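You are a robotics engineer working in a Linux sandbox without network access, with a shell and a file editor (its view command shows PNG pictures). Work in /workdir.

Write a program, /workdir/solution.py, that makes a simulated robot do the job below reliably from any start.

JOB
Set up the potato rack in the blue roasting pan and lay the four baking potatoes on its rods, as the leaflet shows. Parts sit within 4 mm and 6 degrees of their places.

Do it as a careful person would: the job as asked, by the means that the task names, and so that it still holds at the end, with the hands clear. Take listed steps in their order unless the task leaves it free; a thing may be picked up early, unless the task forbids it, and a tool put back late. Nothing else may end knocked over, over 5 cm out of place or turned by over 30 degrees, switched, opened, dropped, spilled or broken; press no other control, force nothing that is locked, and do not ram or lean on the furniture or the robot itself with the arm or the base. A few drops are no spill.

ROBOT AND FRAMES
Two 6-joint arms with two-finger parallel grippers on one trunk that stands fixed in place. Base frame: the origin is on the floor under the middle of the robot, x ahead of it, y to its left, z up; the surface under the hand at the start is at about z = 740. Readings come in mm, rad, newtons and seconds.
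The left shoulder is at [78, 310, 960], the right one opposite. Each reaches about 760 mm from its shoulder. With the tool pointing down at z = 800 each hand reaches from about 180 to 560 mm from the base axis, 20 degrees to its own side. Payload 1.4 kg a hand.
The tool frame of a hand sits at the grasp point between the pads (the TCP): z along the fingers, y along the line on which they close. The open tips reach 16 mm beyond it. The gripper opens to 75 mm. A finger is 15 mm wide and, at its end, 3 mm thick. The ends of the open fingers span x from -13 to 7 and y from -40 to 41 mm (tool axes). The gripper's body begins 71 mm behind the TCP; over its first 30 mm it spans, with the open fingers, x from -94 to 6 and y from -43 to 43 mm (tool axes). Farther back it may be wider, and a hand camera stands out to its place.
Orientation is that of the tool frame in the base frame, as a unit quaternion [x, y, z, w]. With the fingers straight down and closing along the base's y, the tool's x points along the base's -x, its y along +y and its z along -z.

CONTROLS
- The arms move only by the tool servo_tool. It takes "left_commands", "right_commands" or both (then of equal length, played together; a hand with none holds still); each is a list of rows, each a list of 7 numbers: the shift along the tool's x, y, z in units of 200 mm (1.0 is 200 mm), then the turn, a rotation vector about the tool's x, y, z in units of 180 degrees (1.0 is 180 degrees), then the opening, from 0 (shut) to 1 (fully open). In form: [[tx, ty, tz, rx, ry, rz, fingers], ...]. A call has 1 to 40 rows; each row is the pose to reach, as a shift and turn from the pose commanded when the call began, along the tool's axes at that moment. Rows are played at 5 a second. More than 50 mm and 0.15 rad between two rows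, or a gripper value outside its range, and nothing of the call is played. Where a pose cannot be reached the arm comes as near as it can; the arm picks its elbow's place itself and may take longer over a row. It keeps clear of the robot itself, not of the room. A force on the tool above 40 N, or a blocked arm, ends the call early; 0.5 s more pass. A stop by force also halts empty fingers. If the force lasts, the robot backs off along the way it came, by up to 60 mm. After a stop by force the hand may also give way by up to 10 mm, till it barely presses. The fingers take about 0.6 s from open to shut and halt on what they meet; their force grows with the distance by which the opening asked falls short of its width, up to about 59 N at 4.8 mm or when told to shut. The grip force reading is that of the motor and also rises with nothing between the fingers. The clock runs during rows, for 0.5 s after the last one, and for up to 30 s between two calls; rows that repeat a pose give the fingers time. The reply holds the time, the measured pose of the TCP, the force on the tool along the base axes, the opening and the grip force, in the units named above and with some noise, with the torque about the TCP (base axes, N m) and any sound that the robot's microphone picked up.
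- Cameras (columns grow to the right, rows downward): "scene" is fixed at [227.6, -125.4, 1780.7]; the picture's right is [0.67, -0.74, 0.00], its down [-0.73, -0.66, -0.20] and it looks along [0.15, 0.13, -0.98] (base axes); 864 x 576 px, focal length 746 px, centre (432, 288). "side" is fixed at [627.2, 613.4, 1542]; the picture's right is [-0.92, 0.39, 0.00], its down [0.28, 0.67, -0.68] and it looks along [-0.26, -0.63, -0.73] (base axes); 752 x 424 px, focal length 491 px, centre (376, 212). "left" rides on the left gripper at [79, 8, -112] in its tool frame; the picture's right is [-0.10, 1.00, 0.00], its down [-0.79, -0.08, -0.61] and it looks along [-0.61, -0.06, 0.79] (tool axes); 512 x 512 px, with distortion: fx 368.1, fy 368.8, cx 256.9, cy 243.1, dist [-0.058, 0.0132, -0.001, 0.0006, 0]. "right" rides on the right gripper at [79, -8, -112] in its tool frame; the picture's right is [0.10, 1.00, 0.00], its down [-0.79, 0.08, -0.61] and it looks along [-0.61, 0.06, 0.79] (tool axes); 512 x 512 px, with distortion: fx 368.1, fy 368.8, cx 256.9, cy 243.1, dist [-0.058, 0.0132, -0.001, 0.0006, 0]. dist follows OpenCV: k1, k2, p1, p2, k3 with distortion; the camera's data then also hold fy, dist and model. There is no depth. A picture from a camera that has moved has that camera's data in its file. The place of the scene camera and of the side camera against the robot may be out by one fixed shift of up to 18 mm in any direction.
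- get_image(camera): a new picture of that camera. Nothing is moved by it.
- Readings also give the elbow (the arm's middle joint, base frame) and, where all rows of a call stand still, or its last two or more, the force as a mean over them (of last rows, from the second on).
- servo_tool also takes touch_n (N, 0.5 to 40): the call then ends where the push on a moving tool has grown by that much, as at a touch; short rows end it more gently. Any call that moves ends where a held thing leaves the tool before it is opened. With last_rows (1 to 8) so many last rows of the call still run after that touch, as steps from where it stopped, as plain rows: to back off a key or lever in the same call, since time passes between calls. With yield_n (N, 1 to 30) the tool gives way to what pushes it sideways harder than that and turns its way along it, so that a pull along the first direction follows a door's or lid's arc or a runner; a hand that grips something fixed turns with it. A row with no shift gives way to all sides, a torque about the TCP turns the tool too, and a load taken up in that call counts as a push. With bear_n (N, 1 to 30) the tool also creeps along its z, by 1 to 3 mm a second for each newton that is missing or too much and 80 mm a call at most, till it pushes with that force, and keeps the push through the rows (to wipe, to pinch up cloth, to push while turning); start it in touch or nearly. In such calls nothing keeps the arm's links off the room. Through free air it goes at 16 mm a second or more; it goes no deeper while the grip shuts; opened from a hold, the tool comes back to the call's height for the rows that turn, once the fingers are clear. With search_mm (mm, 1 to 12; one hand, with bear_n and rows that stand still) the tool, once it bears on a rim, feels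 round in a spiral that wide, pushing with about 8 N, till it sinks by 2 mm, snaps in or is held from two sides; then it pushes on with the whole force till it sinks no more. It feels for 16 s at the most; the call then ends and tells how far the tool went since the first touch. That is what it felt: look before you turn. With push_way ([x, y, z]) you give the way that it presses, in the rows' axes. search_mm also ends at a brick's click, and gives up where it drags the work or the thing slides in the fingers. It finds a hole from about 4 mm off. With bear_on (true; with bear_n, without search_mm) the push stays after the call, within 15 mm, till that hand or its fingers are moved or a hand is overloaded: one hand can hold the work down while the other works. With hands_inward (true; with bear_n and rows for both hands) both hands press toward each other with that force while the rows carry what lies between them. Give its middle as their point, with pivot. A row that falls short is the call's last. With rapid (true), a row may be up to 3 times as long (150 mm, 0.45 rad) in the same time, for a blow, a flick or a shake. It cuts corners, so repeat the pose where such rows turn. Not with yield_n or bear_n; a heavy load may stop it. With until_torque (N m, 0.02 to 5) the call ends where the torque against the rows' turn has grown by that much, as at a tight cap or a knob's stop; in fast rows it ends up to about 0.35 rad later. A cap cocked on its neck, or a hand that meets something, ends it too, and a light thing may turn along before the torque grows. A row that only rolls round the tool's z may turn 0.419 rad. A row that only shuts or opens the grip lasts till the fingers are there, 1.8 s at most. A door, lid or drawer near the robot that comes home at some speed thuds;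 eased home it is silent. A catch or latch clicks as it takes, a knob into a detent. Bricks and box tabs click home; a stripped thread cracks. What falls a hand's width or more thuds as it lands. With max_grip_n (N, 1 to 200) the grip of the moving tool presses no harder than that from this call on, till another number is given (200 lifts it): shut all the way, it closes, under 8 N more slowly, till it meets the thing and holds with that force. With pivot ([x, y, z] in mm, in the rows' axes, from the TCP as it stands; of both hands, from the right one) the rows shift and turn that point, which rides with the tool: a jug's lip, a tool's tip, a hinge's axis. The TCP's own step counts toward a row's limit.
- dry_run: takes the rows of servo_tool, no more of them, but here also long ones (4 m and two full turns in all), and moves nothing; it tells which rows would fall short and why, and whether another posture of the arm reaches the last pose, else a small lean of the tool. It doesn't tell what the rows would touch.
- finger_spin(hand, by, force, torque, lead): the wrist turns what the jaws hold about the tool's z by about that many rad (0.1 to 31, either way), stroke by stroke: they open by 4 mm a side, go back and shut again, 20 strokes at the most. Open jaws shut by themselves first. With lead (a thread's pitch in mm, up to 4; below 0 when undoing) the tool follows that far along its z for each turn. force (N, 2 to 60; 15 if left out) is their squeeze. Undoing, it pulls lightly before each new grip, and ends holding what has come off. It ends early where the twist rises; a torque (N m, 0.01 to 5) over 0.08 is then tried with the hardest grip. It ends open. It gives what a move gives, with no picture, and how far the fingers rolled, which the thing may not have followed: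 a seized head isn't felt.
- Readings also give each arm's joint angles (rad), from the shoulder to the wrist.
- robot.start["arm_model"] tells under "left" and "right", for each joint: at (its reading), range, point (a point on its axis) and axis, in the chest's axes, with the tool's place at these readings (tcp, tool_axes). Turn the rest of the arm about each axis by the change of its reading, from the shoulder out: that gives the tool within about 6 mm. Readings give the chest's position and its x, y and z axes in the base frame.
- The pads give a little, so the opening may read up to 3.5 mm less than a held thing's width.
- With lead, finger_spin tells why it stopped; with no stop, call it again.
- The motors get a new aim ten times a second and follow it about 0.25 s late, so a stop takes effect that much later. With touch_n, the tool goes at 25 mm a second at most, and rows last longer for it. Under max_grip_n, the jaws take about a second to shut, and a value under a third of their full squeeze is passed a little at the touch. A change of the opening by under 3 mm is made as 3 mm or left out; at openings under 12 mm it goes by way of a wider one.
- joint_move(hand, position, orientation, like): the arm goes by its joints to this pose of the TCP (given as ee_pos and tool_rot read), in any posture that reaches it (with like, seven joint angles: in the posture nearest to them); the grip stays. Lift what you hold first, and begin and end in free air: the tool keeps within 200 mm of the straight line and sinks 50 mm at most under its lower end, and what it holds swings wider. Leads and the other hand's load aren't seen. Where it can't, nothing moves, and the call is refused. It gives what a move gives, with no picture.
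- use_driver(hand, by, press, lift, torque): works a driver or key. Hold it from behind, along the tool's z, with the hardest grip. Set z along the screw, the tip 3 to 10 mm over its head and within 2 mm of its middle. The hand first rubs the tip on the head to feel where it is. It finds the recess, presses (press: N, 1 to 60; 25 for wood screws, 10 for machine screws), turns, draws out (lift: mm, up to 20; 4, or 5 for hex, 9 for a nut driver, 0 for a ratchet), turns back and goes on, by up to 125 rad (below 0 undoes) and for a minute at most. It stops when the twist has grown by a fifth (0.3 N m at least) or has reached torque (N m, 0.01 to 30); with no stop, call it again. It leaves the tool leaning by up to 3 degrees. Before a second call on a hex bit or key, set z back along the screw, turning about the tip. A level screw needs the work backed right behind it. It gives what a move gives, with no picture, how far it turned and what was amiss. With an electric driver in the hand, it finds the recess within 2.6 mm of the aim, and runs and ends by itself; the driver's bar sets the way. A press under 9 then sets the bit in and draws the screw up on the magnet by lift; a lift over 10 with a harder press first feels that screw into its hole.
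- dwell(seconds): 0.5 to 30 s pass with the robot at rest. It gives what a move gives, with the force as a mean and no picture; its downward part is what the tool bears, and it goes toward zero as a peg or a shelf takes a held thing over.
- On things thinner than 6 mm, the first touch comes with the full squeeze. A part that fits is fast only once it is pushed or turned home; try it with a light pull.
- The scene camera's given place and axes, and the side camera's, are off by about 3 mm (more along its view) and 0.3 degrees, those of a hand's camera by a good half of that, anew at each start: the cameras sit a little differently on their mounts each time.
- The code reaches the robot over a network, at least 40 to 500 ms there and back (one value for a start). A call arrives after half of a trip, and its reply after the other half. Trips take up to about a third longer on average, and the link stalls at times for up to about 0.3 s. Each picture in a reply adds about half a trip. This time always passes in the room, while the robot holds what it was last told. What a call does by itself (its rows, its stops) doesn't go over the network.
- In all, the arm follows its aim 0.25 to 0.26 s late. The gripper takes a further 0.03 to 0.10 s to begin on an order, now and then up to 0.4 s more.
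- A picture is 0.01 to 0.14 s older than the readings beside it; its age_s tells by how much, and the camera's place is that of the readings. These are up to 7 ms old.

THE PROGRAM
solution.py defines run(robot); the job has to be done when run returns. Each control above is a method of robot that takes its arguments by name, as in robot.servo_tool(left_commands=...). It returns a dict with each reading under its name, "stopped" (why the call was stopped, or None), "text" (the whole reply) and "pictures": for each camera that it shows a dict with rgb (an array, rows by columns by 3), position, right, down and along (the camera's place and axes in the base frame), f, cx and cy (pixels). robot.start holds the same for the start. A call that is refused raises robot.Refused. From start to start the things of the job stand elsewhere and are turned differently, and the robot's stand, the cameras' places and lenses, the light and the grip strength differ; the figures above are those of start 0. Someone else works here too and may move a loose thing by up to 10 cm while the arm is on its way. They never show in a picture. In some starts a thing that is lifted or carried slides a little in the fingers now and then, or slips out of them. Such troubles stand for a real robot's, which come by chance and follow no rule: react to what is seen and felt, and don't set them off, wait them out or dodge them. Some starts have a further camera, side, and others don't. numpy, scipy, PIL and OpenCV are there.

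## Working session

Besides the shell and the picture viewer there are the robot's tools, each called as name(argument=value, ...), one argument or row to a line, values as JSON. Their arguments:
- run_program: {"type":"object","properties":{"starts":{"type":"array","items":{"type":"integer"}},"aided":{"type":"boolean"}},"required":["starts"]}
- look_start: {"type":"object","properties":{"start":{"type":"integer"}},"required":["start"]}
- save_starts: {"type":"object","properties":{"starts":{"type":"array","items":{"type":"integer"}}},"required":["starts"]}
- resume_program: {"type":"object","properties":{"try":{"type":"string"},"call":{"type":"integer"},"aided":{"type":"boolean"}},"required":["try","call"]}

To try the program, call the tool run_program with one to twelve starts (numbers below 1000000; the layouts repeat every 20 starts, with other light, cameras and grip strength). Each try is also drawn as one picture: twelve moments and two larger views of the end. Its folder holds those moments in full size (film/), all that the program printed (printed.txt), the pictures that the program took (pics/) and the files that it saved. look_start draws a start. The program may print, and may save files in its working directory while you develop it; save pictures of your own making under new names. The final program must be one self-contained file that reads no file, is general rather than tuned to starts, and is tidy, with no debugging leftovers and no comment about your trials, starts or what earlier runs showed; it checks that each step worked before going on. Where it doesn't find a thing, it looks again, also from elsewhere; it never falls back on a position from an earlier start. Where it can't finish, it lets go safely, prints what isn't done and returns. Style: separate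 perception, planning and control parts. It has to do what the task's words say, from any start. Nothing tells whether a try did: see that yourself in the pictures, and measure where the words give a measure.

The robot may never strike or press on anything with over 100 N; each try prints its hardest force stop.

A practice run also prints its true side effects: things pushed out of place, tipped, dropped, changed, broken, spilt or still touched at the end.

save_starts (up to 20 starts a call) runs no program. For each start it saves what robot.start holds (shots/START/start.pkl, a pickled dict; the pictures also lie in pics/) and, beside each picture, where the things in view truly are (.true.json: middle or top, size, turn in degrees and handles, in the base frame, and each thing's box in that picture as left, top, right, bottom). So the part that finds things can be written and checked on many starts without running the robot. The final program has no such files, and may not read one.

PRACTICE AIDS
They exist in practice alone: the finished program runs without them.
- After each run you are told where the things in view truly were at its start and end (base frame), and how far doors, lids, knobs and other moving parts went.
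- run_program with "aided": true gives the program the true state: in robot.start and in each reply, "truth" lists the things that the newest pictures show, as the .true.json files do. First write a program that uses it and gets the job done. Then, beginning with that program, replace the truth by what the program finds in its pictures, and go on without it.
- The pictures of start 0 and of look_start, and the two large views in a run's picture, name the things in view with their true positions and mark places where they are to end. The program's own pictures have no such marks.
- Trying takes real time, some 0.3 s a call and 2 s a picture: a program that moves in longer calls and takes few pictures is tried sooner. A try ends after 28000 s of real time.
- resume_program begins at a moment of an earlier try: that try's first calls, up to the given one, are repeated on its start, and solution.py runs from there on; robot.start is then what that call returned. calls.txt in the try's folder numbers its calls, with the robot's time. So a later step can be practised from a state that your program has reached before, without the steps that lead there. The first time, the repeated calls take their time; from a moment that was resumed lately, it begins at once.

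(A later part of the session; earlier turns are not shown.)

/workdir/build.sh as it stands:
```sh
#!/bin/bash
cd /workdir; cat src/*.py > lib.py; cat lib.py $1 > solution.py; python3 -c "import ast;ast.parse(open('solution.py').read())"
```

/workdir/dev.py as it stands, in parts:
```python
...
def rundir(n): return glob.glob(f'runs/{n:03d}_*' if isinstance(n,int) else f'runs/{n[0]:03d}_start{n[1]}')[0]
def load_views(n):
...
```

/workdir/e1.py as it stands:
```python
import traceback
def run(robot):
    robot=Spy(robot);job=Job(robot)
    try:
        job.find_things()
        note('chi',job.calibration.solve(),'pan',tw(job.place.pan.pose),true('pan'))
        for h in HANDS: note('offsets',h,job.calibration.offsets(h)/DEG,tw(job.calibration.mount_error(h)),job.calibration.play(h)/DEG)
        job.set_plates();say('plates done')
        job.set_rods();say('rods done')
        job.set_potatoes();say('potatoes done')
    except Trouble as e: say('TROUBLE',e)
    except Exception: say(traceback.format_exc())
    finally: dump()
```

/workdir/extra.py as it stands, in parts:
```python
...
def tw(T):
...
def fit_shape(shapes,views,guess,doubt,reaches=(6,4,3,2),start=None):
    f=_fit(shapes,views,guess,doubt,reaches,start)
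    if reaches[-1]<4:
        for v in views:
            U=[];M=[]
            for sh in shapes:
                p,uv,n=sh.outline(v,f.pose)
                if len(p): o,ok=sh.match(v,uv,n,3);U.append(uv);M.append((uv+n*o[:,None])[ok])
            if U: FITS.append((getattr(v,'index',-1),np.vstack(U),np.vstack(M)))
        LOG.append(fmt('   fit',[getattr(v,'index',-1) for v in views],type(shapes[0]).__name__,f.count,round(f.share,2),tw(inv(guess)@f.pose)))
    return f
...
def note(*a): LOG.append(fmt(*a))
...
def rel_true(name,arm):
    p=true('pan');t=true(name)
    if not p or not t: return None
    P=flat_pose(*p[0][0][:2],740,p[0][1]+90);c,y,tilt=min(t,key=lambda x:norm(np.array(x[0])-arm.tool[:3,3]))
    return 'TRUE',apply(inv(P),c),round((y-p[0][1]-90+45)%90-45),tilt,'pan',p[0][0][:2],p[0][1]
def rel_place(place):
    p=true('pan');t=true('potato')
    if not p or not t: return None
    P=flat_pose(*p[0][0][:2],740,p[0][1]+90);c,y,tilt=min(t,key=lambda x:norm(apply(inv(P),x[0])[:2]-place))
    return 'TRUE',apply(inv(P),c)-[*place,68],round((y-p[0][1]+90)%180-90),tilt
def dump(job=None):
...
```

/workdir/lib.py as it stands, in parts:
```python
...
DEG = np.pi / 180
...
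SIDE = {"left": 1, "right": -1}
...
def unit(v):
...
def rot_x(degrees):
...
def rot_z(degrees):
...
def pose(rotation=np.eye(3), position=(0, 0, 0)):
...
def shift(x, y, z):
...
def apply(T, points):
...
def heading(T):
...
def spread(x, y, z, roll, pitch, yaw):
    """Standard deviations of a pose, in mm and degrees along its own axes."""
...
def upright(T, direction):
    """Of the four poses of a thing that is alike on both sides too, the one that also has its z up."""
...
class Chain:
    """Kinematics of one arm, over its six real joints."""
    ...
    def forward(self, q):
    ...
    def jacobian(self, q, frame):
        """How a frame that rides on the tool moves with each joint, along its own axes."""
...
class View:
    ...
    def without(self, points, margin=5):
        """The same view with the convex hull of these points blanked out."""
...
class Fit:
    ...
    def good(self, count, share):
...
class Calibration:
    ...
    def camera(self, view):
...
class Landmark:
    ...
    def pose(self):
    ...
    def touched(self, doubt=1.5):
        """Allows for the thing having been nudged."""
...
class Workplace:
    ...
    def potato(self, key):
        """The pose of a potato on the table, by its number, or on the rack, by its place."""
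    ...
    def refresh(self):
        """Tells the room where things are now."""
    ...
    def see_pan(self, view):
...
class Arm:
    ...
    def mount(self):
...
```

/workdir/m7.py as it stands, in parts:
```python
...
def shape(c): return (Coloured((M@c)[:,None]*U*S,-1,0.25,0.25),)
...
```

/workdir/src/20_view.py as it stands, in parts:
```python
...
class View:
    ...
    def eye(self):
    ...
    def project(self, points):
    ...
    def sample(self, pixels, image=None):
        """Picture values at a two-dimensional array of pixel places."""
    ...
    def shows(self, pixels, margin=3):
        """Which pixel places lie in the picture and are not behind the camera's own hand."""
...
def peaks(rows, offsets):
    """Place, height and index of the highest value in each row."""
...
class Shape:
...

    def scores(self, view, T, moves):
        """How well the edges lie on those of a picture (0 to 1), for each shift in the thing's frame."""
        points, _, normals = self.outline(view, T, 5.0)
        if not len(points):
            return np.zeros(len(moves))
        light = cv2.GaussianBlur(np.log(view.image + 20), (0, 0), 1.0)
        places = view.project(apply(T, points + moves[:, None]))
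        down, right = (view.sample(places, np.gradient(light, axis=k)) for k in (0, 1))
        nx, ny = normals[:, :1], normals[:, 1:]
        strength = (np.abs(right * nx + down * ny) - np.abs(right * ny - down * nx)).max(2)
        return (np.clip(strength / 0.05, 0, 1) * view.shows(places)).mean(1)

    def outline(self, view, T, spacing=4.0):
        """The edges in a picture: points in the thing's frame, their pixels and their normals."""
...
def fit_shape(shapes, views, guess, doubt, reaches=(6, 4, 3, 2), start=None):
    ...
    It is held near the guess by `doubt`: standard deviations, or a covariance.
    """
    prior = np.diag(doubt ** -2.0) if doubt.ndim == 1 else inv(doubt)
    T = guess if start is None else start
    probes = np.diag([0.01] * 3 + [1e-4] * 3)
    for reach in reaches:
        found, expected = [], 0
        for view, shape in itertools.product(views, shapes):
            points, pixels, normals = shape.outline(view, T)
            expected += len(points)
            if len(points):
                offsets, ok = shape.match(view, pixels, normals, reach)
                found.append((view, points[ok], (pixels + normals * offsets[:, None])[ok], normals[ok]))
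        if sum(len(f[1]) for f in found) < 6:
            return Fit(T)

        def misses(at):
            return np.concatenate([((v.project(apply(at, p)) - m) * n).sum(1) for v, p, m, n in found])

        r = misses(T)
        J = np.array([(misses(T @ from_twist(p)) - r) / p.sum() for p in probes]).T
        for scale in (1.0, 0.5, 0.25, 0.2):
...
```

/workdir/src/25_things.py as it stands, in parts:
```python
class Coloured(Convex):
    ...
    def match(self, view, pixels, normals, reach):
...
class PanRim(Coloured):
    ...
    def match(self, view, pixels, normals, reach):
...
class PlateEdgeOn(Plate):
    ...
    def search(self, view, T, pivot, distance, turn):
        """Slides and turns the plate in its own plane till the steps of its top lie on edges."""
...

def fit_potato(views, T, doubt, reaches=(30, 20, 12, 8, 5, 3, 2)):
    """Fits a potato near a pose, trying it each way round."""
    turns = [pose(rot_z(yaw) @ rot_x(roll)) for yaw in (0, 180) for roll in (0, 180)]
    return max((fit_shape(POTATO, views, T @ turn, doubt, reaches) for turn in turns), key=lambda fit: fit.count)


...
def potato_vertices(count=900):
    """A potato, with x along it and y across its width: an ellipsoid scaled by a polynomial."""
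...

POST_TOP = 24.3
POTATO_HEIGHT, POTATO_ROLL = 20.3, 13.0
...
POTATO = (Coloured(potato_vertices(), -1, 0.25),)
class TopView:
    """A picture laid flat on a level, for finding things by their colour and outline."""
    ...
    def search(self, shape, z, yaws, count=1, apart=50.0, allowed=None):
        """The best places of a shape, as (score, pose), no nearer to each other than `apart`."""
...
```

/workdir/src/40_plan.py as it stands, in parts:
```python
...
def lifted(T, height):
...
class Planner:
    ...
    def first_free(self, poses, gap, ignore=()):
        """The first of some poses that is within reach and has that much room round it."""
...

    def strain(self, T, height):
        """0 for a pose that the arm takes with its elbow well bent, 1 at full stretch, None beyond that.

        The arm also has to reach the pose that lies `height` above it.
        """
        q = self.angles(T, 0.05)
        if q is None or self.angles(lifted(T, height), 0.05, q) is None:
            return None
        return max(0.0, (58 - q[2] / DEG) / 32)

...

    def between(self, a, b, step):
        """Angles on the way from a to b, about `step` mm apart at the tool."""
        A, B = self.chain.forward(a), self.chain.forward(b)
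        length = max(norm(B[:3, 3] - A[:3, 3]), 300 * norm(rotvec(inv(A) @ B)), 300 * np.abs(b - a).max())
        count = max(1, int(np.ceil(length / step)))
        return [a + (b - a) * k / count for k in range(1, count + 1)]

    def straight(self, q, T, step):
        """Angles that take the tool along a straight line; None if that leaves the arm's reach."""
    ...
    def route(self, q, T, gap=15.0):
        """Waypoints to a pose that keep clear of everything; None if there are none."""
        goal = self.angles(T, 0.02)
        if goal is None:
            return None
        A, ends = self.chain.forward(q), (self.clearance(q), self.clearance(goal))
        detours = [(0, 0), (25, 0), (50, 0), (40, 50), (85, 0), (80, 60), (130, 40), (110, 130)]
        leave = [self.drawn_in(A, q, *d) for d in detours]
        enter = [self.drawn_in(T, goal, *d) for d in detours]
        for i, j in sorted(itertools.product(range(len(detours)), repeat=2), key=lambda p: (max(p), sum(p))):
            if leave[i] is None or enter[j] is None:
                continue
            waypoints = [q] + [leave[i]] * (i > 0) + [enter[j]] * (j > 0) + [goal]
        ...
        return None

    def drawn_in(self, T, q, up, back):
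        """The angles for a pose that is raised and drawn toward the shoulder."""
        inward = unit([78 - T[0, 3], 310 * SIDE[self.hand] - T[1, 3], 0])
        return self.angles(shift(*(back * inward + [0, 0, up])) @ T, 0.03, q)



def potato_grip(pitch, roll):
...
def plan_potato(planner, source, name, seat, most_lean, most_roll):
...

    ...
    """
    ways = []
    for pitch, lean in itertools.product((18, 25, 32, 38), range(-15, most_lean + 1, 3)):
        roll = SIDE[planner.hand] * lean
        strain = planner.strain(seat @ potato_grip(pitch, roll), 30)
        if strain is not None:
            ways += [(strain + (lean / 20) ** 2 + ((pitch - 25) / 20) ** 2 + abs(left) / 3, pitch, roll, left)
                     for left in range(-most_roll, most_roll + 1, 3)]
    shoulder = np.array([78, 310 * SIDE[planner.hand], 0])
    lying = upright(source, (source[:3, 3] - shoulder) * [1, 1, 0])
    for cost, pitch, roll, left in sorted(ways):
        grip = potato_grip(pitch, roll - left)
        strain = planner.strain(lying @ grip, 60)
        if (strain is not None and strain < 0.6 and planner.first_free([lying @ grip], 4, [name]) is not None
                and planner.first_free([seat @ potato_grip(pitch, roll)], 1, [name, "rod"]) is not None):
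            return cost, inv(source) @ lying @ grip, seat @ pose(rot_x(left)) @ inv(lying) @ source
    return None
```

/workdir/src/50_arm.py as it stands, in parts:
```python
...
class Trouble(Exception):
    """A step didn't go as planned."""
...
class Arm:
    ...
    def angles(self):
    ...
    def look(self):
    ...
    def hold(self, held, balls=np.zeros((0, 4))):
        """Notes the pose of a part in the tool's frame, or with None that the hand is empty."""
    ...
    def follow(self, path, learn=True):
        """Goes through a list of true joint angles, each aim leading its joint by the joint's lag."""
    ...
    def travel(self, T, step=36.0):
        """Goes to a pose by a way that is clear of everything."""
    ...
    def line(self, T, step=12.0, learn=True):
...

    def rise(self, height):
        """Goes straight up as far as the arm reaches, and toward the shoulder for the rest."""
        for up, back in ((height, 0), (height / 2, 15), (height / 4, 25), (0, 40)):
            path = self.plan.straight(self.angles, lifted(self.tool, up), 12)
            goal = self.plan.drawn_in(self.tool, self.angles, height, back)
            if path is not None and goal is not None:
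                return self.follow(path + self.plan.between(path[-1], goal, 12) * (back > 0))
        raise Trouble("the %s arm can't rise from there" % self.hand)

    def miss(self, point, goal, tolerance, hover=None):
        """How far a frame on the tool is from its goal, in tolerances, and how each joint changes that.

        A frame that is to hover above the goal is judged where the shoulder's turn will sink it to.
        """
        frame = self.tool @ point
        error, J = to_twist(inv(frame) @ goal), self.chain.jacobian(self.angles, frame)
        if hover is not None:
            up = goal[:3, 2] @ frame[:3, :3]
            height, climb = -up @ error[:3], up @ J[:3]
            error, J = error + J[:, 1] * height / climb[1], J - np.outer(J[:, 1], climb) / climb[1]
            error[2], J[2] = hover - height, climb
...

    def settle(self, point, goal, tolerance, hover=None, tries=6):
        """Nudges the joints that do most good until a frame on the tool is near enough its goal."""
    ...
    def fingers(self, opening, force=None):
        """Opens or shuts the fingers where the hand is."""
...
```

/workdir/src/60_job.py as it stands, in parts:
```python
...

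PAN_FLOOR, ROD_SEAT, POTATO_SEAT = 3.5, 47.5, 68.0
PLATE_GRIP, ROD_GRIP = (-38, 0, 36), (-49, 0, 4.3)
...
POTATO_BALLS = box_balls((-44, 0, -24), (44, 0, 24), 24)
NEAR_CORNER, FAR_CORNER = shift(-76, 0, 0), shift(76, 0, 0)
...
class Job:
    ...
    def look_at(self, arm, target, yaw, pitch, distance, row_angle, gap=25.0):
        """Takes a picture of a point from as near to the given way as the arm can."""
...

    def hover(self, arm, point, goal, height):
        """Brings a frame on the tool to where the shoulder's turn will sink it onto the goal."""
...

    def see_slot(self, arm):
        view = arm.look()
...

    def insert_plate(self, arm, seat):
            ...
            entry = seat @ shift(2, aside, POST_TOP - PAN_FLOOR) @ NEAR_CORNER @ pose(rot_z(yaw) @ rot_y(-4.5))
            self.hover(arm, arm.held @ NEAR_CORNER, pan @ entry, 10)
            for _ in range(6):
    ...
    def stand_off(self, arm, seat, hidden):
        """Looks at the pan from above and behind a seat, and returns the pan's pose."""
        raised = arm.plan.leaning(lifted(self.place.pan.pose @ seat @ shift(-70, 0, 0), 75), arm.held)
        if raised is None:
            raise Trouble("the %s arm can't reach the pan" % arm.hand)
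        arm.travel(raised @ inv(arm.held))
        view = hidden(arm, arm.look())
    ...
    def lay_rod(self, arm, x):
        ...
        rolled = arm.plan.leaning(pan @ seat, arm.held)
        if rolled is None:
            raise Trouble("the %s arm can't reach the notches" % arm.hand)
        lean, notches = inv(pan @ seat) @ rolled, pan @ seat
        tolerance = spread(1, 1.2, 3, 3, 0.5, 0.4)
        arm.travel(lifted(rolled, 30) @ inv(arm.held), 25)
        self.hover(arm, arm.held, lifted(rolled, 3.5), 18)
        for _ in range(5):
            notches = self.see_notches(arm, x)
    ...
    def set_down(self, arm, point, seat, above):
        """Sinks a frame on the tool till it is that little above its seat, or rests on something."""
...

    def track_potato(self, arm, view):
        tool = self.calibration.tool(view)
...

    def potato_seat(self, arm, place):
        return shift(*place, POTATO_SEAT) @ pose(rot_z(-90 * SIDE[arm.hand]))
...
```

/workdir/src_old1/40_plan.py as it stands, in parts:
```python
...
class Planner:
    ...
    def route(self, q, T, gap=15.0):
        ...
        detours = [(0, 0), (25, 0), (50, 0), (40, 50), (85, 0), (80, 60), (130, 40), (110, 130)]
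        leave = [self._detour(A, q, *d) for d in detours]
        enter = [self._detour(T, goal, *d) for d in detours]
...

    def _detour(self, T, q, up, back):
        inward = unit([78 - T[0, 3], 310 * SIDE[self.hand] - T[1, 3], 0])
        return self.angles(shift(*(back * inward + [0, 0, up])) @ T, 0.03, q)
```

View /workdir/v/a.png

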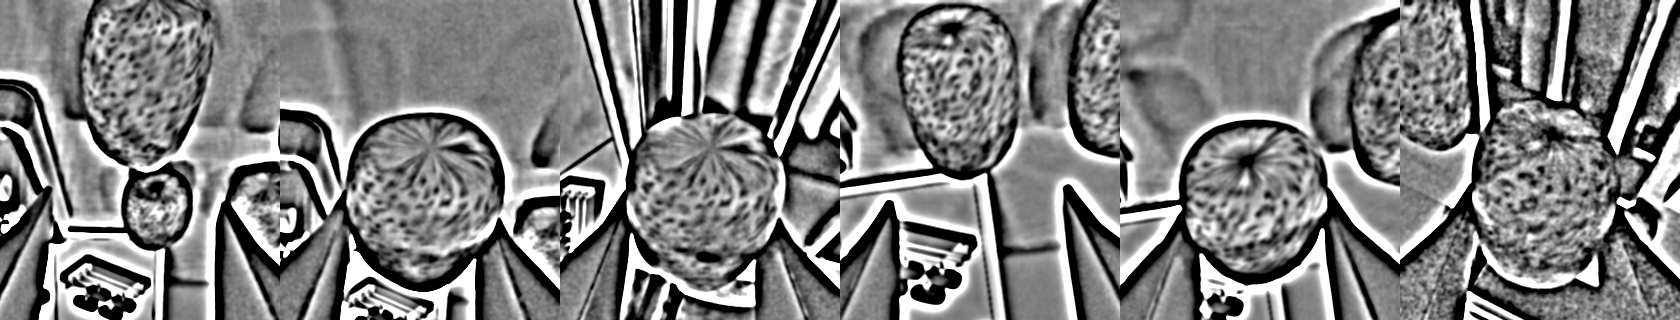

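```bash
cd /workdir && python3 - <<'E'
p='src/20_view.py';s=open(p).read()
s=s.replace('''    def scores(self, view, T, moves):''','''    def find(self, view, T, reach):
        """How many points are looked for; and of those found, the points, their pixels and normals."""
        points, pixels, normals = self.outline(view, T)
        if not len(points):
            return 0, points, pixels, normals
        offsets, ok = self.match(view, pixels, normals, reach)
        return len(points), points[ok], (pixels + normals * offsets[:, None])[ok], normals[ok]

    def scores(self, view, T, moves):''')
s=s.replace('''            points, pixels, normals = shape.outline(view, T)
            expected += len(points)
            if len(points):
                offsets, ok = shape.match(view, pixels, normals, reach)
                found.append((view, points[ok], (pixels + normals * offsets[:, None])[ok], normals[ok]))
''','''            sought, *matches = shape.find(view, T, reach)
            expected += sought
            found.append((view, *matches))
''')
open(p,'w').write(s)
p='src/25_things.py';s=open(p).read()
s=s.replace('''def fit_potato(views''','''class Skin(Shape):
    """The speckles on a potato, as a picture showed them in which its pose was known."""

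    STEP, HALF = 0.5, 9

    def __init__(self, view, T):
        self.centres, self.normals = potato_vertices(420), potato_normals(420)
        across = unit(np.cross(self.normals, [0.1, 0.2, 1.0]))
        self.axes = np.stack([across, np.cross(self.normals, across)], 1)
        shown = self._shown(view, T)
        self.centres, self.normals, self.axes = self.centres[shown], self.normals[shown], self.axes[shown]
        self.patches = self._patches(view, T, np.arange(shown.sum()), self.HALF)

    def _shown(self, view, T):
        faces = (unit(apply(inv(T), view.eye) - self.centres) * self.normals).sum(1) > 0.5
        rims = self.centres[:, None] + self.HALF * self.STEP * np.concatenate([self.axes, -self.axes], 1)
        return faces & view.shows(view.project(apply(T, rims))).all(1)

    def _patches(self, view, T, which, half):
        """Squares of the skin, laid flat and with the shading taken out."""
        steps = self.STEP * np.arange(-half, half + 1)
        grid = np.stack(np.meshgrid(steps, steps), -1)
        light = cv2.GaussianBlur(np.log(view.image.mean(2) + 20), (0, 0), 0.9)
        patches = [view.sample(view.project(apply(T, self.centres[k] + grid @ self.axes[k])), light) for k in which]
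        return [np.clip(patch - cv2.GaussianBlur(patch, (0, 0), 4.0), -0.08, 0.08) for patch in patches]

    def find(self, view, T, reach):
        which, found = np.flatnonzero(self._shown(view, T)), []
        far = int(np.ceil(reach / self.STEP * norm(T[:3, 3] - view.eye) / view.focal[0])) + 1
        offsets = self.STEP * np.arange(-far, far + 1)
        for k, patch in zip(which, self._patches(view, T, which, self.HALF + far)):
            score = cv2.matchTemplate(patch, self.patches[k], cv2.TM_CCOEFF_NORMED)
            row, column = np.unravel_index(score.argmax(), score.shape)
            if score[row, column] > 0.55 and 0 < row < 2 * far and 0 < column < 2 * far:
                move = peaks(np.array([score[row], score[:, column]]), offsets)[0]
                found += [np.r_[self.centres[k], self.centres[k] + move @ self.axes[k], normal] for normal in np.eye(2)]
        points, places, normals = np.hsplit(np.reshape(found, (-1, 8)), [3, 6])
        return 2 * len(which), points, view.project(apply(T, places)), normals


def fit_potato(views''')
s=s.replace('''POST_TOP = 24.3''','''def potato_normals(count):
    points, surface = potato_vertices(count), potato_vertices(3000)
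    near = [surface[norm(surface - point, axis=1) < 7] for point in points]
    normals = np.array([np.linalg.svd(patch - patch.mean(0))[2][2] for patch in near])
    return normals * np.sign((normals * points).sum(1, keepdims=True))


POST_TOP = 24.3''')
open(p,'w').write(s)
E
./build.sh extra.py; cat > s1.py <<'E'
from dev import *
import time,sys
def camera_pose(v): return v.pose
for run,ref,cur in (((15,7),54,(55,56,57,58,59)),((15,7),61,(62,63,64,65,66)),((15,11),51,(52,53,54,55,56)),((15,11),58,(59,60,61,62,63))):
    V,F=load_views(run);v=V[ref]
    top=TopView(v,(380,-100),(700,420),760);c=[T for s,T in top.search(POTATO[0],760.3,range(-90,90,10),3)]
    tool=v.pose@inv(v.mount);T=min(c,key=lambda T:norm(T[:2,3]-apply(tool,(0,0,60))[:2]))
    f=max((fit_shape(POTATO,[v],T@pose(rot_z(y)@rot_x(13)),spread(10,10,5,.5,.5,10),(30,20,12,8,5,3,2)) for y in (0,180)),key=lambda f:f.count)
    t=time.time();sk=Skin(v,f.pose);print(run,ref,f.count,round(f.share,2),len(sk.centres),round(time.time()-t,2))
    R=inv(v.pose)@f.pose; held=inv(v.mount)@pose((v.mount@R)[:3,:3],(0,0,7));h0=held
    for i in cur:
        w=V[i];g=fit_shape(POTATO,[w],w.pose@held,spread(3,2,2,2,3,2),(20,12,8,5,3,2));t=time.time()
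        k=fit_shape([sk],[w],g.pose,spread(3,2,2,4,4,4),(14,8,4,3))
        b=fit_shape([POTATO[0],sk],[w],k.pose,spread(3,2,2,4,4,4),(4,3,2))
        print('  ',i,'sil',tw(inv(w.pose@h0)@g.pose),'skin',k.count,round(k.share,2),tw(inv(w.pose@h0)@k.pose),'both',b.count,round(b.share,2),tw(inv(w.pose@h0)@b.pose))
        held=inv(w.pose)@b.pose
E
python3 s1.py
```

```text
(15, 7) 54 68 0.77 83 0.08
   55 sil [-1.64  1.12  3.78  0.86 -1.82  0.69] skin 33 0.92 [-0.41  1.42  4.05  1.33  0.33 -0.1 ] both 84 0.66 [-3.48  1.27  5.17 -0.13  0.51  0.3 ]
   56 sil [-2.61  2.69  5.96  1.15 -4.41  4.59] skin 31 0.91 [-0.28  1.84  4.67  1.98 -0.55  0.4 ] both 66 0.54 [-2.52  0.05  3.07 -0.34  2.76 -1.68]
   57 sil [-0.79  0.52  3.21  1.14 -1.12 -0.79] skin 32 0.89 [ 0.08  1.04  3.79  0.73  0.31 -0.5 ] both 68 0.54 [-2.82  0.3   4.3  -0.43  1.29 -1.27]
   58 sil [-1.31  0.34  3.33  1.05 -0.21 -1.27] skin 31 0.91 [-1.01  1.05  3.78  0.85  1.03 -0.56] both 74 0.61 [-2.46  0.08  3.74 -0.4   1.81 -1.74]
   59 sil [-1.18  0.76  3.41 -0.04 -0.97 -0.44] skin 35 0.92 [-0.75  0.95  3.89  0.91  0.87 -0.64] both 67 0.54 [-2.85  0.43  4.41 -0.27  1.31 -1.08]
(15, 7) 61 80 0.81 79 0.08
   62 sil [-0.39  0.43  2.   -0.35  3.98 -0.41] skin 40 0.65 [ 0.14  1.    3.29  0.64  1.24 -0.32] both 86 0.58 [ 2.4   0.37  3.96 -0.12  0.94  0.46]
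   63 sil [ 0.06  0.35  2.35 -1.23  3.14 -0.38] skin 37 0.6 [-0.25  0.74  3.47  0.42  1.77 -0.  ] both 69 0.46 [2.32 0.14 3.84 0.08 0.81 0.83]
   64 sil [-0.05  0.47  2.77 -0.19  2.34  0.17] skin 37 0.6 [-0.6   0.75  3.43  0.7   1.97  0.01] both 103 0.69 [1.28 0.39 3.5  0.19 1.04 0.54]
   65 sil [-0.25  0.08  3.54 -0.5   4.54  1.13] skin 39 0.61 [-0.27  0.42  3.76  0.45  2.22  0.52] both 78 0.52 [ 2.05 -0.3   4.85 -0.29  2.53  1.61]
   66 sil [ 0.23  0.59  3.   -0.48  2.04 -0.01] skin 38 0.59 [-0.41  1.05  3.64  0.88  2.19 -0.33] both 108 0.72 [1.1  0.51 3.51 0.18 1.17 0.37]
(15, 11) 51 100 0.93 85 0.08
   52 sil [-3.81  0.08  0.9  -1.53  1.46  0.05] skin 34 0.49 [-2.66  0.22  2.03 -0.03 -1.24  0.71] both 92 0.59 [-1.02  0.27  2.79  0.12 -1.18  1.04]
   53 sil [-3.02  0.1   1.37 -0.8   1.18  0.53] skin 36 0.51 [-2.38  0.08  1.92 -0.58 -1.51  0.83] both 94 0.62 [-0.65  0.23  2.98  0.05 -1.12  1.09]
   54 sil [-3.31  0.23  1.28 -1.05  1.29  0.28] skin 35 0.5 [-2.28  0.65  2.12 -0.13 -1.37  0.18] both 82 0.55 [-1.23  0.34  2.8   0.06 -0.97  0.94]
   55 sil [-3.08  0.18  1.46 -0.83  1.07  0.27] skin 35 0.5 [-1.96  1.04  2.95  0.19 -0.54 -0.15] both 86 0.57 [-0.7   0.34  3.03  0.18 -1.08  1.06]
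   56 sil [-2.09  0.19  2.39  1.66 -0.1   1.37] skin 30 0.43 [-2.05  0.66  2.67  0.07 -0.17  0.29] both 96 0.63 [-2.04  0.34  2.48 -0.03 -0.36  0.73]
(15, 11) 58 73 0.9 56 0.08
   59 sil [-2.71  0.96 -1.31 -0.25 -2.   -0.01] skin 26 0.81 [-1.02  1.26 -1.31 -0.54  0.85 -0.58] both 69 0.57 [-4.65  1.17 -0.24 -1.37  0.39 -0.39]
   60 sil [-2.88  0.96 -0.98 -0.9  -1.63  0.08] skin 26 0.81 [-1.06  1.14 -1.22 -0.42  0.82 -0.69] both 58 0.47 [-5.34  1.05  0.03 -0.7   0.53 -0.57]
   61 sil [-3.43  0.86 -0.4   1.45 -1.1  -0.7 ] skin 25 0.78 [-1.29  1.2  -0.72 -0.3   0.2  -0.67] both 83 0.69 [-4.58  1.05  0.15 -0.6   0.01 -0.7 ]
   62 sil [-3.35  0.85 -0.52  1.35 -1.05 -0.64] skin 25 0.78 [-1.12  1.25 -0.92 -0.34  0.41 -0.57] both 82 0.68 [-4.66  1.1   0.01 -0.85  0.25 -0.5 ]
   63 sil [-3.38  0.76 -0.27  1.52  2.21 -1.02] skin 21 0.81 [-0.58  0.99 -0.98 -0.09  3.77 -0.87] both 79 0.68 [-4.39  0.74  0.2   1.11  3.39 -1.45]
```

```bash
cd /workdir && python3 - <<'E'
p='src/50_arm.py';s=open(p).read()
a=s.index("    def rise(self");b=s.index("    def miss(self")
s=s[:a]+'''    def rise(self, height):
        """Goes straight up or, where the arm is stretched too far for that, up by the shoulder's turn."""
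        path = self.plan.straight(self.angles, lifted(self.tool, height), 12)
        self.follow(path or self.plan.between(self.angles, self.plan.raised(self.angles, self.tool, height), 12))

    def above(self, point, goal, height):
        """The tool's pose from which the shoulder's turn will sink a frame on the tool onto its goal."""
        q = self.plan.angles(goal @ inv(point), 0.02, self.angles)
        if q is None:
            raise Trouble("the %s arm can't reach there" % self.hand)
        return self.chain.forward(self.plan.raised(q, goal, height))

'''+s[b:]
open(p,'w').write(s)

p='src/40_plan.py';s=open(p).read()
s=s.replace("self.drawn_in(","self._detour(").replace('''    def drawn_in(self, T, q, up, back):
        """The angles for a pose that is raised and drawn toward the shoulder."""
''','''    def _detour(self, T, q, up, back):
''')
s=s.replace('''        return self.angles(shift(*(back * inward + [0, 0, up])) @ T, 0.03, q)
''','''        angles = self.angles(shift(*(back * inward + [0, 0, up])) @ T, 0.03, q)
        return self.raised(q, T, up) if angles is None and not back else angles
''')
a=s.index("    def strain(self");b=s.index("    def between(self")
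s=s[:a]+'''    def strain(self, T):
        """0 for a pose that the arm takes with its elbow well bent, 1 at full stretch, infinite beyond that."""
        q = self.angles(T, 0.04)
        return np.inf if q is None else max(0.0, (58 - q[2] / DEG) / 32)

    def leaning(self, seat, held, price=0.025):
        """A seat, rolled toward the robot as far as that saves more strain than `price` for each degree."""
        seats = {lean: seat @ pose(rot_x(SIDE[self.hand] * lean)) for lean in range(0, 40, 2)}
        return seats[min(seats, key=lambda lean: self.strain(seats[lean] @ inv(held)) + price * lean)]

    def raised(self, q, frame, height):
        """The angles at which the shoulder alone has raised a frame on the tool."""
        rate = frame[2, :3] @ self.chain.jacobian(q, frame)[:3, 1]
        return q + [0, height / rate, 0, 0, 0, 0]

'''+s[b:]
a=s.index("    ways = []\n    for pitch, lean")
s=s[:a]+'''    ways = []
    for pitch, lean in itertools.product((18, 25, 32, 38), range(-15, most_lean + 1, 3)):
        roll = SIDE[planner.hand] * lean
        strain = planner.strain(seat @ potato_grip(pitch, roll))
        if strain < 0.7:
            ways += [(strain + (lean / 20) ** 2 + ((pitch - 25) / 20) ** 2 + abs(left) / 3, pitch, roll, left)
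                     for left in range(-most_roll, most_roll + 1, 3)]
    shoulder = np.array([78, 310 * SIDE[planner.hand], 0])
    lying = upright(source, (source[:3, 3] - shoulder) * [1, 1, 0])
    for cost, pitch, roll, left in sorted(ways):
        grip = potato_grip(pitch, roll - left)
        if (planner.strain(lying @ grip) < 0.6 and planner.first_free([lying @ grip], 4, [name]) is not None
                and planner.first_free([seat @ potato_grip(pitch, roll)], 1, [name, "rod"]) is not None):
            return cost, inv(source) @ lying @ grip, seat @ pose(rot_x(left)) @ inv(lying) @ source
    return None

'''
open(p,'w').write(s)

p='src/50_arm.py';s=open(p).read()
s=s.replace('''        frame = self.tool @ point
        rate = frame[2, :3] @ self.chain.jacobian(self.angles, frame)[:3, 1]
        turn = np.array([0, -(depth + press) / rate, 0, 0, 0, 0])
        count = 3 + int((depth + press) / 4)
        self.follow([self.angles + turn * t for t in np.linspace(1 / count, 1, count)], learn=False)
''','''        frame, count = self.tool @ point, 3 + int((depth + press) / 4)
        depths = np.linspace(1 / count, 1, count) * (depth + press)
        self.follow([self.plan.raised(self.angles, frame, -depth) for depth in depths], learn=False)
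''')
open(p,'w').write(s)

p='src/60_job.py';s=open(p).read()
a=s.index("    def hover(self");b=s.index("    def see_slot")
s=s[:a]+s[b:]
s=s.replace("self.hover(arm, arm.held @ NEAR_CORNER, pan @ entry, 10)","arm.line(arm.above(arm.held @ NEAR_CORNER, pan @ entry, 10))")
s=s.replace('''        raised = arm.plan.leaning(lifted(self.place.pan.pose @ seat @ shift(-70, 0, 0), 75), arm.held)
        if raised is None:
            raise Trouble("the %s arm can't reach the pan" % arm.hand)
''','''        raised = arm.plan.leaning(lifted(self.place.pan.pose @ seat @ shift(-70, 0, 0), 75), arm.held)
''')
s=s.replace('''        if rolled is None:
            raise Trouble("the %s arm can't reach the notches" % arm.hand)
''','')
s=s.replace('''        arm.travel(lifted(rolled, 30) @ inv(arm.held), 25)
        self.hover(arm, arm.held, lifted(rolled, 3.5), 18)
''','''        arm.travel(arm.above(arm.held, lifted(rolled, 3.5), 35))
        arm.line(arm.above(arm.held, lifted(rolled, 3.5), 18))
''')
a=s.index("    def track_potato");b=s.index("    def potato_seat")
s=s[:a]+'''    def follow_skin(self, view, T):
        """The pose of the potato in hand, or between the fingers, by its speckles."""
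        doubt = spread(3, 3, 3, 6, 4, 4)
        for start in [T] + [T @ shift(0, 0, -20) @ pose(rot_x(roll)) @ shift(0, 0, 20) for roll in (8, -8, 16, -16)]:
            fit = fit_shape([self.skin], [view], T, doubt, (16, 8, 4, 3), start)
            if fit.good(14, 0.45):
                return fit.pose
        raise Trouble("the potato isn't where it was")

    def track_potato(self, arm, view):
        tool = self.calibration.tool(view)
        view.pose = self.calibration.camera(view)
        T = self.follow_skin(view, tool @ arm.held)
        note('potato in hand',view.index,tw(inv(tool@arm.held)@T))
        arm.hold(inv(tool) @ T, POTATO_BALLS)
        return view.without(apply(T, POTATO[0].vertices))

    def take_potato(self, arm, key, grip):
        T = self.place.potato(key)
        arm.fingers(68)
        arm.travel(T @ grip @ shift(-15, 0, -55))
        view = arm.look()
        fit = fit_shape(POTATO, [view], T, spread(6, 6, 3, 0.3, 0.3, 3), (30, 20, 12, 8, 5, 3, 2))
        note('potato seen',view.index,fit.count,round(fit.share,2),tw(inv(T)@fit.pose))
        if not fit.good(40, 0.6):
            raise Trouble("the potato isn't where it was")
        T, self.skin = fit.pose, Skin(view, fit.pose)
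        arm.line(T @ grip @ shift(0, 0, -35), 20)
        arm.line(T @ grip, 8)
        arm.settle(inv(grip), T, spread(2, 1.2, 1.5, 1.5, 2, 1.5))
        view = arm.look()
        seen = self.follow_skin(view, T)
        note('grasp',view.index,tw(inv(T@grip)@arm.tool),tw(inv(T)@seen))
        T = pose(T[:3, :3], (T[:3, 3] + seen[:3, 3]) / 2) if False else seen
        self.skin = Skin(view, T)
        self.grip_potato(arm, T)
        (self.place.potatoes if key in self.place.potatoes else self.place.laid).pop(key)
        self.place.refresh()
        arm.rise(50)
        self.track_potato(arm, arm.look())

    def grip_potato(self, arm, T):
        arm.fingers(0, 18)
        if arm.opening < 35:
            raise Trouble("the fingers missed the potato")
        held = inv(arm.tool) @ T
        arm.hold(shift(0, -held[1, 3], 0) @ held, POTATO_BALLS)

    def seat_potato(self, arm, seat, turn):
        """Sets the potato down from close above its seat and opens the fingers. Returns how it has settled."""
        tolerance = spread(1.0, 0.7, 3, 1.2, 1.5, 1.2)
        seat = arm.plan.leaning(seat, arm.held @ turn, 1.0)
        arm.line(arm.above(arm.held @ turn, seat, 12))
        for _ in range(4):
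            self.track_potato(arm, arm.look())
            if np.abs(arm.miss(arm.held @ turn, seat, tolerance, 12)[0]).max() < 1.3:
                break
            arm.settle(arm.held @ turn, seat, tolerance, 12)
        self.set_down(arm, arm.held @ turn, seat, -2.0)
        self.track_potato(arm, arm.look())
        T = arm.tool @ arm.held
        note('sunk',tw(inv(seat)@T@turn),rel_true('potato',arm))
        arm.fingers(arm.opening + 6)
        arm.fingers(68)
        arm.hold(None)
        settled = self.follow_skin(arm.look(), T)
        note('settled',tw(inv(seat)@settled@turn),rel_true('potato',arm))
        return settled

    def lay_potato(self, arm, place, goal):
        """`goal` is the potato's pose in the pan's frame."""
        turn = inv(goal) @ upright(goal, (0, -SIDE[arm.hand], 0))
        seat = self.place.pan.pose @ goal @ turn
        arm.travel(arm.above(arm.held @ turn, arm.plan.leaning(seat, arm.held @ turn, 1.0), 45))
        seen = self.place.see_pan(self.track_potato(arm, arm.look()))
        note('pan seen',seen is not None and tw(inv(self.place.pan.pose)@seen))
        pan = self.place.pan.pose
        settled = self.seat_potato(arm, pan @ goal @ turn, turn)
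        settled = self.experiment(arm, pan @ self.potato_seat(arm, place), turn, settled)
        self.place.laid[place] = inv(pan) @ settled
        arm.line(arm.tool @ shift(0, 0, -50))
        self.place.pan.touched(0.7)
        self.place.refresh()
        self.check_potatoes(arm)

    def check_potatoes(self, arm):
        pan = self.place.pan.pose
        arm.fingers(0)
        view = self.look_at(arm, apply(pan, (0, 0, 30)), heading(pan) - 10 * SIDE[arm.hand], 0, 300, 15)
        pan = self.place.see_pan(view)
        if pan is None:
            raise Trouble("the pan isn't where it was")
        for place, T in self.place.laid.items():
            fit = fit_shape(POTATO, [view], pan @ T, spread(4, 3, 0.7, 0.5, 0.5, 2), (16, 10, 6, 4, 3, 2))
            self.place.laid[place] = inv(pan) @ fit.pose
            note('laid',view.index,place,fit.count,round(fit.share,2),tw(inv(shift(*place,68))@upright(inv(pan)@fit.pose,(0,1,0))@pose(rot_z(-90))),rel_place(place))

'''+s[b:]
s=s.replace("PAN_FLOOR, ROD_SEAT, POTATO_SEAT = 3.5, 47.5, 68.0","PAN_FLOOR, ROD_SEAT, POTATO_SEAT = 3.5, 47.5, 69.0")
open(p,'w').write(s)

p='dbg.py';s=open(p).read()
s=s.replace("""            for sh in shapes:
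                p,uv,n=sh.outline(v,f.pose)
                if len(p): o,ok=sh.match(v,uv,n,3);U.append(uv);M.append((uv+n*o[:,None])[ok])
""","""            for sh in shapes:
                n,p,m,_=sh.find(v,f.pose,3)
                if n: U.append(v.project(apply(f.pose,p)) if isinstance(sh,Skin) else sh.outline(v,f.pose)[1]);M.append(m)
""").replace("tilt,'pan',p[0][0][:2],p[0][1]","tilt").replace("return 'TRUE',apply(inv(P),c),round","return 'TRUE',apply(inv(P),c).round(1).tolist(),round").replace("return 'TRUE',apply(inv(P),c)-[*place,68],","return 'TRUE',(apply(inv(P),c)-[*place,68]).round(1).tolist(),")
open(p,'w').write(s)
E
cat > e3.py <<'E'
def experiment(self,arm,nominal,turn,settled):
    flip=round(turn[0,0]);up=round(turn[2,2])
    def rel(T):
        t=tw(inv(nominal)@T@turn);return t*[flip,flip,1,flip,flip,1]
    note('EXP first',flip,up,rel(settled),rel_true('potato',arm))
    if len(self.place.laid)>1: return settled
    for th in (0,-3,-6,-9,-3,0,3,6,9,3,0):
        now=tw(inv(nominal)@settled@turn)
        seat=nominal@shift(0,now[1],now[2])@pose(rot_x(th*flip))
        if arm.plan.strain(seat@inv(inv(arm.tool)@settled@turn))>1: continue
        arm.settle(inv(arm.tool)@settled,shift(*(arm.tool[:3,1]*0))@settled,spread(2,1,1.5,1.5,2,1.5))
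        self.grip_potato(arm,settled);arm.rise(14)
        settled=self.seat_potato(arm,seat,turn)
        note('EXP',th,rel(settled),rel_true('potato',arm))
    return settled
Job.experiment=experiment
E
cat dbg.py e3.py e1.py > extra.py; ./build.sh extra.py; python3 q3.py
```

```text
layout 0 4
   right 0 (38, 52) theta -0.0 hand [-12. -38.] 2.3
   left 1 (38, -52) theta 0.0 hand [ 20. -38.] 0.9
   left 2 (-38, -52) theta 0.0 hand [ 12. -32.] 0.9
   left 3 (-38, 52) theta -0.0 hand [ -3. -32.] 1.0
   laid 4
1 hidden
5 hidden
layout 7 4
   right 0 (38, 52) theta -0.0 hand [-15. -32.] 1.8
   left 1 (-38, 52) theta 0.0 hand [ 15. -32.] 6.8
   right (-38, 52) (38, -52) theta 0.0 hand [-12. -32.] 0.2
   left 2 (-38, -52) theta 0.0 hand [ 20. -38.] 0.8
   left 3 (-38, 52) theta 9.0 hand [  6. -38.] 1.2
   laid 4
9 hidden
10 hidden
16 hidden
```

run_program(
  starts=[0,11],
  aided=true,
)

```text
start 0: the program ran to its end; ended at 324 s after 219 calls; force stops 0; side effects: none; picture: runs/016_start0/film.png
truly, at the start (base frame, mm): roasting pan middle [535.0, -57.0, 754.0], turned -91.0 degrees; notched plate middle [350.0, -19.0, 772.0], turned -103.0 degrees; notched plate middle [396.0, -30.0, 772.0], turned -103.0 degrees; rack rod middle [490.0, -260.0, 762.0], turned -16.0 degrees; rack rod middle [481.0, -291.0, 762.0], turned -16.0 degrees; rack rod middle [472.0, -323.0, 762.0], turned -16.0 degrees; rack rod middle [464.0, -355.0, 762.0], turned -16.0 degrees; baking potato middle [434.0, 140.0, 760.0], turned -6.0 degrees; baking potato middle [436.0, 238.0, 760.0], turned 175.0 degrees; baking potato middle [561.0, 150.0, 760.0], turned -178.0 degrees; baking potato middle [560.0, 228.0, 760.0], turned 7.0 degrees; plate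 holder middle [373.0, -25.0, 749.0], turned -103.0 degrees; rod rest middle [477.0, -308.0, 751.0], turned -106.0 degrees; ricing disc middle [480.0, -500.0, 761.0], turned -90.0 degrees; spacer sleeve middle [380.0, -530.0, 761.0], turned -90.0 degrees; disc rest middle [480.0, -500.0, 750.0], turned -90.0 degrees
truly, at the end (base frame, mm): roasting pan middle [535.0, -57.0, 754.0], turned -91.0 degrees; notched plate middle [537.0, 53.0, 770.0], turned -1.0 degrees; notched plate middle [533.0, -167.0, 770.0], turned 179.0 degrees; rack rod middle [514.0, -56.0, 788.0], turned 89.0 degrees; rack rod middle [479.0, -56.0, 788.0], turned 89.0 degrees; rack rod middle [590.0, -58.0, 788.0], turned 89.0 degrees; rack rod middle [555.0, -57.0, 788.0], turned 89.0 degrees; baking potato middle [577.0, -6.0, 807.0], turned 85.0 degrees; baking potato middle [436.0, 238.0, 760.0], turned 175.0 degrees; baking potato middle [561.0, 150.0, 760.0], turned -178.0 degrees; baking potato middle [560.0, 228.0, 760.0], turned 7.0 degrees; rack leaflet middle [736.0, -50.0, 873.0], turned -90.0 degrees; plate holder middle [371.0, -24.0, 749.0], turned -103.0 degrees; rod rest middle [477.0, -308.0, 751.0], turned -106.0 degrees
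plates done
rods done
  !! 219 stopped in row 3 (right hand): the held thing left the tool; the commanded pose is now the measured one []
TROUBLE the move ended early: stopped in row 3 (right hand): the held thing left the tool; the commanded pose is now the measured one

start 11: the program ran to its end; ended at 93 s after 56 calls; force stops 0; side effects: none; picture: runs/016_start11/film.png
truly, at the start (base frame, mm): roasting pan middle [570.0, -53.0, 754.0], turned -85.0 degrees; notched plate middle [393.0, 1.0, 772.0], turned -92.0 degrees; notched plate middle [441.0, -1.0, 772.0], turned -92.0 degrees; rack rod middle [477.0, -235.0, 762.0], turned -3.0 degrees; rack rod middle [476.0, -268.0, 762.0], turned -3.0 degrees; rack rod middle [474.0, -301.0, 762.0], turned -3.0 degrees; rack rod middle [473.0, -334.0, 762.0], turned -3.0 degrees; baking potato middle [484.0, 140.0, 760.0], turned -6.0 degrees; baking potato middle [486.0, 238.0, 760.0], turned 175.0 degrees; baking potato middle [611.0, 150.0, 760.0], turned -178.0 degrees; baking potato middle [610.0, 228.0, 760.0], turned 7.0 degrees; spacer sleeve middle [430.0, -530.0, 761.0], turned -90.0 degrees; spacer sleeve middle [430.0, -600.0, 761.0], turned -90.0 degrees; ricing disc middle [530.0, -500.0, 761.0], turned -90.0 degrees; disc rest middle [530.0, -500.0, 750.0], turned -90.0 degrees; press plunger middle [530.0, -600.0, 797.0], turned -90.0 degrees
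truly, at the end (base frame, mm): roasting pan middle [570.0, -53.0, 754.0], turned -85.0 degrees; notched plate middle [392.0, 13.0, 778.0], turned -92.0 degrees; notched plate middle [579.0, -163.0, 770.0], turned -175.0 degrees; rack rod middle [477.0, -235.0, 762.0], turned -3.0 degrees; rack rod middle [476.0, -268.0, 762.0], turned -3.0 degrees; rack rod middle [474.0, -301.0, 762.0], turned -3.0 degrees; rack rod middle [473.0, -334.0, 762.0], turned -3.0 degrees; baking potato middle [484.0, 140.0, 760.0], turned -6.0 degrees; baking potato middle [486.0, 238.0, 760.0], turned 175.0 degrees; baking potato middle [611.0, 150.0, 760.0], turned -178.0 degrees; baking potato middle [610.0, 228.0, 760.0], turned 7.0 degrees; plate holder middle [415.0, 1.0, 749.0], turned -92.0 degrees; spacer sleeve middle [430.0, -530.0, 761.0], turned -90.0 degrees; spacer sleeve middle [430.0, -600.0, 761.0], turned -90.0 degrees; ricing disc middle [530.0, -500.0, 761.0], turned -90.0 degrees; rod rest middle [475.0, -285.0, 751.0], turned -93.0 degrees
  !! 56 stopped in row 6 (left hand): the held thing left the tool; the commanded pose is now the measured one []
TROUBLE the move ended early: stopped in row 6 (left hand): the held thing left the tool; the commanded pose is now the measured one
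```

```bash
cd /workdir && for s in 0 11; do echo == $s; grep -v "^   fit" runs/016_start$s/log.txt | sed -n '/rods done/,$p' | grep -E "^(MOVE|EXP|laid|TROUBLE|grasp|pan seen|sunk)" | cut -c1-140 | sed "s/array//; s/'TRUE', //"; done
```

```text
== 0
MOVE right 3 (38, 52) [ 0.  0.  0.  0.  0. -0.] [ -4.31   1.15   5.4  -11.56 -37.86   3.98] 2.4
grasp 53 [-0.24  1.08 -1.   -0.18  0.71 -0.  ] [ 0.42 -0.58 -0.85  0.06  0.68 -0.53]
pan seen False
sunk [ 0.86 -0.91  1.5   0.49  2.73 -0.01] ([40.1, 51.7, 69.0], 0, 2)
EXP first 1 1 [ 0.47 -0.87  1.51 -7.63  0.57 -6.35] ([39.1, 51.7, 67.0], -5, 8)
TROUBLE the move ended early: stopped in row 3 (right hand): the held thing left the tool; the commanded pose is now the measured one
== 11
```

```bash
cd /workdir && python3 - <<'E'
import pickle,numpy as np,dev
for s,h in ((11,'left'),(0,'right')):
    M,F=pickle.load(open(f'runs/016_start{s}/moves.pkl','rb'))
    for n,kw,r in M[-5:]:
        rows=kw[h+'_commands'];print(n,len(rows),np.round(np.array(rows[-1])*[200,200,200,180,180,180,75],1),kw.get('max_grip_n'),r['time'],r[h+'_ee_pos'],r[h+'_gripper_width'],r[h+'_grip_force'],r[h+'_contact_force'])
    print(M[-1][2]['text'][:700])
E
ls runs/016_start11/film runs/016_start11/pics | head -40 | tr '\n' ' '
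```

```text
51 2 [-3.7  1.8  1.3 -0.4  0.  -0.  30. ] None 84.3 [274.1, 438.9, 963.2] 30.0 0.0 [-0.5, -0.3, -0.7]
52 17 [-144.1 -399.7  127.2   17.1  -18.    91.7   30. ] None 88.3 [397.8, 38.7, 834.3] 30.0 0.0 [-1.6, 1.1, 0.5]
54 6 [22.9 -5.5 54.9  0.9  0.3 -0.4 30. ] None 90.4 [397.6, 35.8, 778.8] 30.0 0.0 [0.9, 0.1, -0.1]
55 2 [-2.   4.8 -7.  -1.  -0.1 -0.1  0. ] 200 91.4 [397.7, 36.2, 778.7] 4.4 58.0 [0.7, -0.5, 0.0]
56 6 [-23.2   2.8 -55.   -0.8  -0.5   0.4   0. ] None 93.4 [396.3, 38.1, 829.1] 0.0 44.5 [-0.2, 0.1, -0.2]
time: 93.4
left_ee_pos: [396.3, 38.1, 829.1]
left_tool_rot: [0.724, 0.664, -0.138, 0.124]
left_contact_force: [-0.2, 0.1, -0.2]
left_ft_torque: [-0.03, -0.02, 0.02]
left_gripper_width: 0.0
left_grip_force: 44.5
left_joint angles: [0.621, 0.614, 0.0, 1.618, 0.717, 1.248, -1.005]
left_elbow: [199.9, 200.0, 1175.9]
right_ee_pos: [281.3, -437.0, 963.1]
right_tool_rot: [-0.009, 1.0, -0.004, 0.009]
right_contact_force: [1.1, -0.7, -0.2]
right_ft_torque: [0.04, -0.04, 0.03]
right_gripper_width: 0.0
right_grip_force: 39.1
right_joint angles: [-0.475, 0.084, 0.0, 1.803, 1.236, 1.571, -0.494]
right_elbow: [97.2, -319.1, 1223.0]
left joints allow a turn about the tool's z of: [1.047, -3.142]
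chest posi
213 6 [ 2.   0.6  2.1 -0.2  0.1  0.1  0. ] None 316.9 [575.5, -7.4, 823.1] 51.2 15.8 [-1.8, -1.4, 2.4]
215 2 [-12.2  -9.  -11.8   1.4  -0.7  -1.   57.2] None 318.5 [576.7, -7.2, 824.3] 57.1 0.0 [-1.7, -0.7, -1.1]
216 2 [-1.2 -0.9 -0.8  0.2 -0.2 -0.1 68. ] None 319.5 [579.8, -5.6, 829.2] 68.3 0.1 [0.9, 0.6, 0.1]
218 7 [-3.4 -4.  -2.   0.5 -0.3 -0.5  0. ] 18 321.8 [578.8, -4.6, 830.1] 50.1 13.9 [-1.8, -0.8, 0.7]
219 3 [-17.9  -7.  -19.    0.4  -1.   -0.5   0. ] None 323.5 [581.4, -3.0, 850.0] 30.8 0.0 [-3.5, -1.8, -0.5]
time: 323.5
left_ee_pos: [272.2, 434.8, 964.1]
left_tool_rot: [0.013, 1.0, -0.024, 0.0]
left_contact_force: [1.0, 0.0, -0.7]
left_ft_torque: [-0.01, 0.0, -0.02]
left_gripper_width: 0.0
left_grip_force: 39.8
left_joint angles: [-0.504, 0.087, 0.0, 1.798, 1.279, 1.531, -0.531]
left_elbow: [97.9, 321.0, 1223.1]
right_ee_pos: [581.4, -3.0, 850.0]
right_tool_rot: [0.689, -0.631, -0.164, -0.316]
right_contact_force: [-3.5, -1.8, -0.5]
right_ft_torque: [0.0, 0.01, -0.01]
right_gripper_width: 30.8
right_grip_force: 0.0
right_joint angles: [0.431, 1.04, 0.0, 0.88, 0.703, 1.037, -1.082]
right_elbow: [285.0, -196.0, 1093.9]
right joints allow a turn about the tool's z of: [0.698, -0.873]
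chest position
runs/016_start11/film: 00_0s.png 01_7s.png 02_12s.png 03_26s.png 04_32s.png 05_43s.png 06_49s.png 07_61s.png 08_68s.png 09_79s.png 10_88s.png 11_93s.png  runs/016_start11/pics: 000_left.json 000_left.png 000_right.json 000_right.png 000_scene.json 000_scene.png 000_side.json 000_side.png 006_scene.json 006_scene.png 009_left.json 009_left.png 011_left.json 011_left.png 014_left.json 014_left.png 016_left.json 016_left.png 020_right.json 020_right.png 023_right.json 023_right.png 025_right.json 025_right.png 028_right.json 
```

```bash
cd /workdir
cat > d1.py <<'E'
from dev import *
rows=[]
for run in ((15,7),(15,11),(15,8),(14,7),(14,8),(14,11),(16,0)):
    M,F=pickle.load(open(rundir(run)+'/moves.pkl','rb'));st=pickle.load(open(f'shots/{run[1]}/start.pkl','rb'))
    for f in F:
        h=f['hand'];ch=Chain(st,h)
        # find matching move by readings
        best=min(M,key=lambda m:norm(np.array(m[2][h+'_joint angles'])[Chain.JOINTS]-f['r1']))[2]
        w=best[h+'_gripper_width'];g=best[h+'_grip_force']
        kind='potato' if 45<w<56 and g>8 else 'plate' if 3<w<5.5 and g>20 else 'rod' if 6<w<9 and g>20 else 'none'
        lag=f['aim']-f['r1'];way=np.sign(f['aim']-f['aim0']);moved=(f['r1']-f['r0'])*way>0.5*DEG
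        T=ch.forward(f['r1']);J=ch.jacobian(f['r1'],shift(*T[:3,3]))[2]
        if f['n']>=4 and f['n']<=5 or f['n']<=3: rows.append((kind,lag/DEG,way,moved,J,h,run))
for j in (1,2,3,4):
    A=[];b=[]
    for kind,lag,way,moved,J,h,run in rows:
        if moved[j]: A.append([way[j],1,J[j]/500]+[J[j]/500*(kind==k) for k in ('plate','rod','potato')]);b.append(lag[j])
    A=np.array(A);b=np.array(b);w=np.ones(len(b))
    for _ in range(8):
        x=np.linalg.lstsq(A*w[:,None],b*w,rcond=None)[0];r=b-A@x;w=1/np.sqrt(1+(r/0.2)**2)
    print(j,len(b),x,np.median(np.abs(r)).round(2),(A[:,3:]!=0).sum(0))
E
python3 d1.py
```

```text
1 286 [ 0.87 -0.26 -0.1   0.18  0.12  0.3 ] 0.15 [45 62 16]
2 271 [ 0.46 -0.26 -0.31  0.34  0.42  1.08] 0.22 [36 68 19]
3 311 [0.38 0.01 0.26 2.86 4.32 1.88] 0.23 [62 73 18]
4 136 [0.4  0.03 0.81 3.47 7.13 3.81] 0.12 [24 17  3]
```

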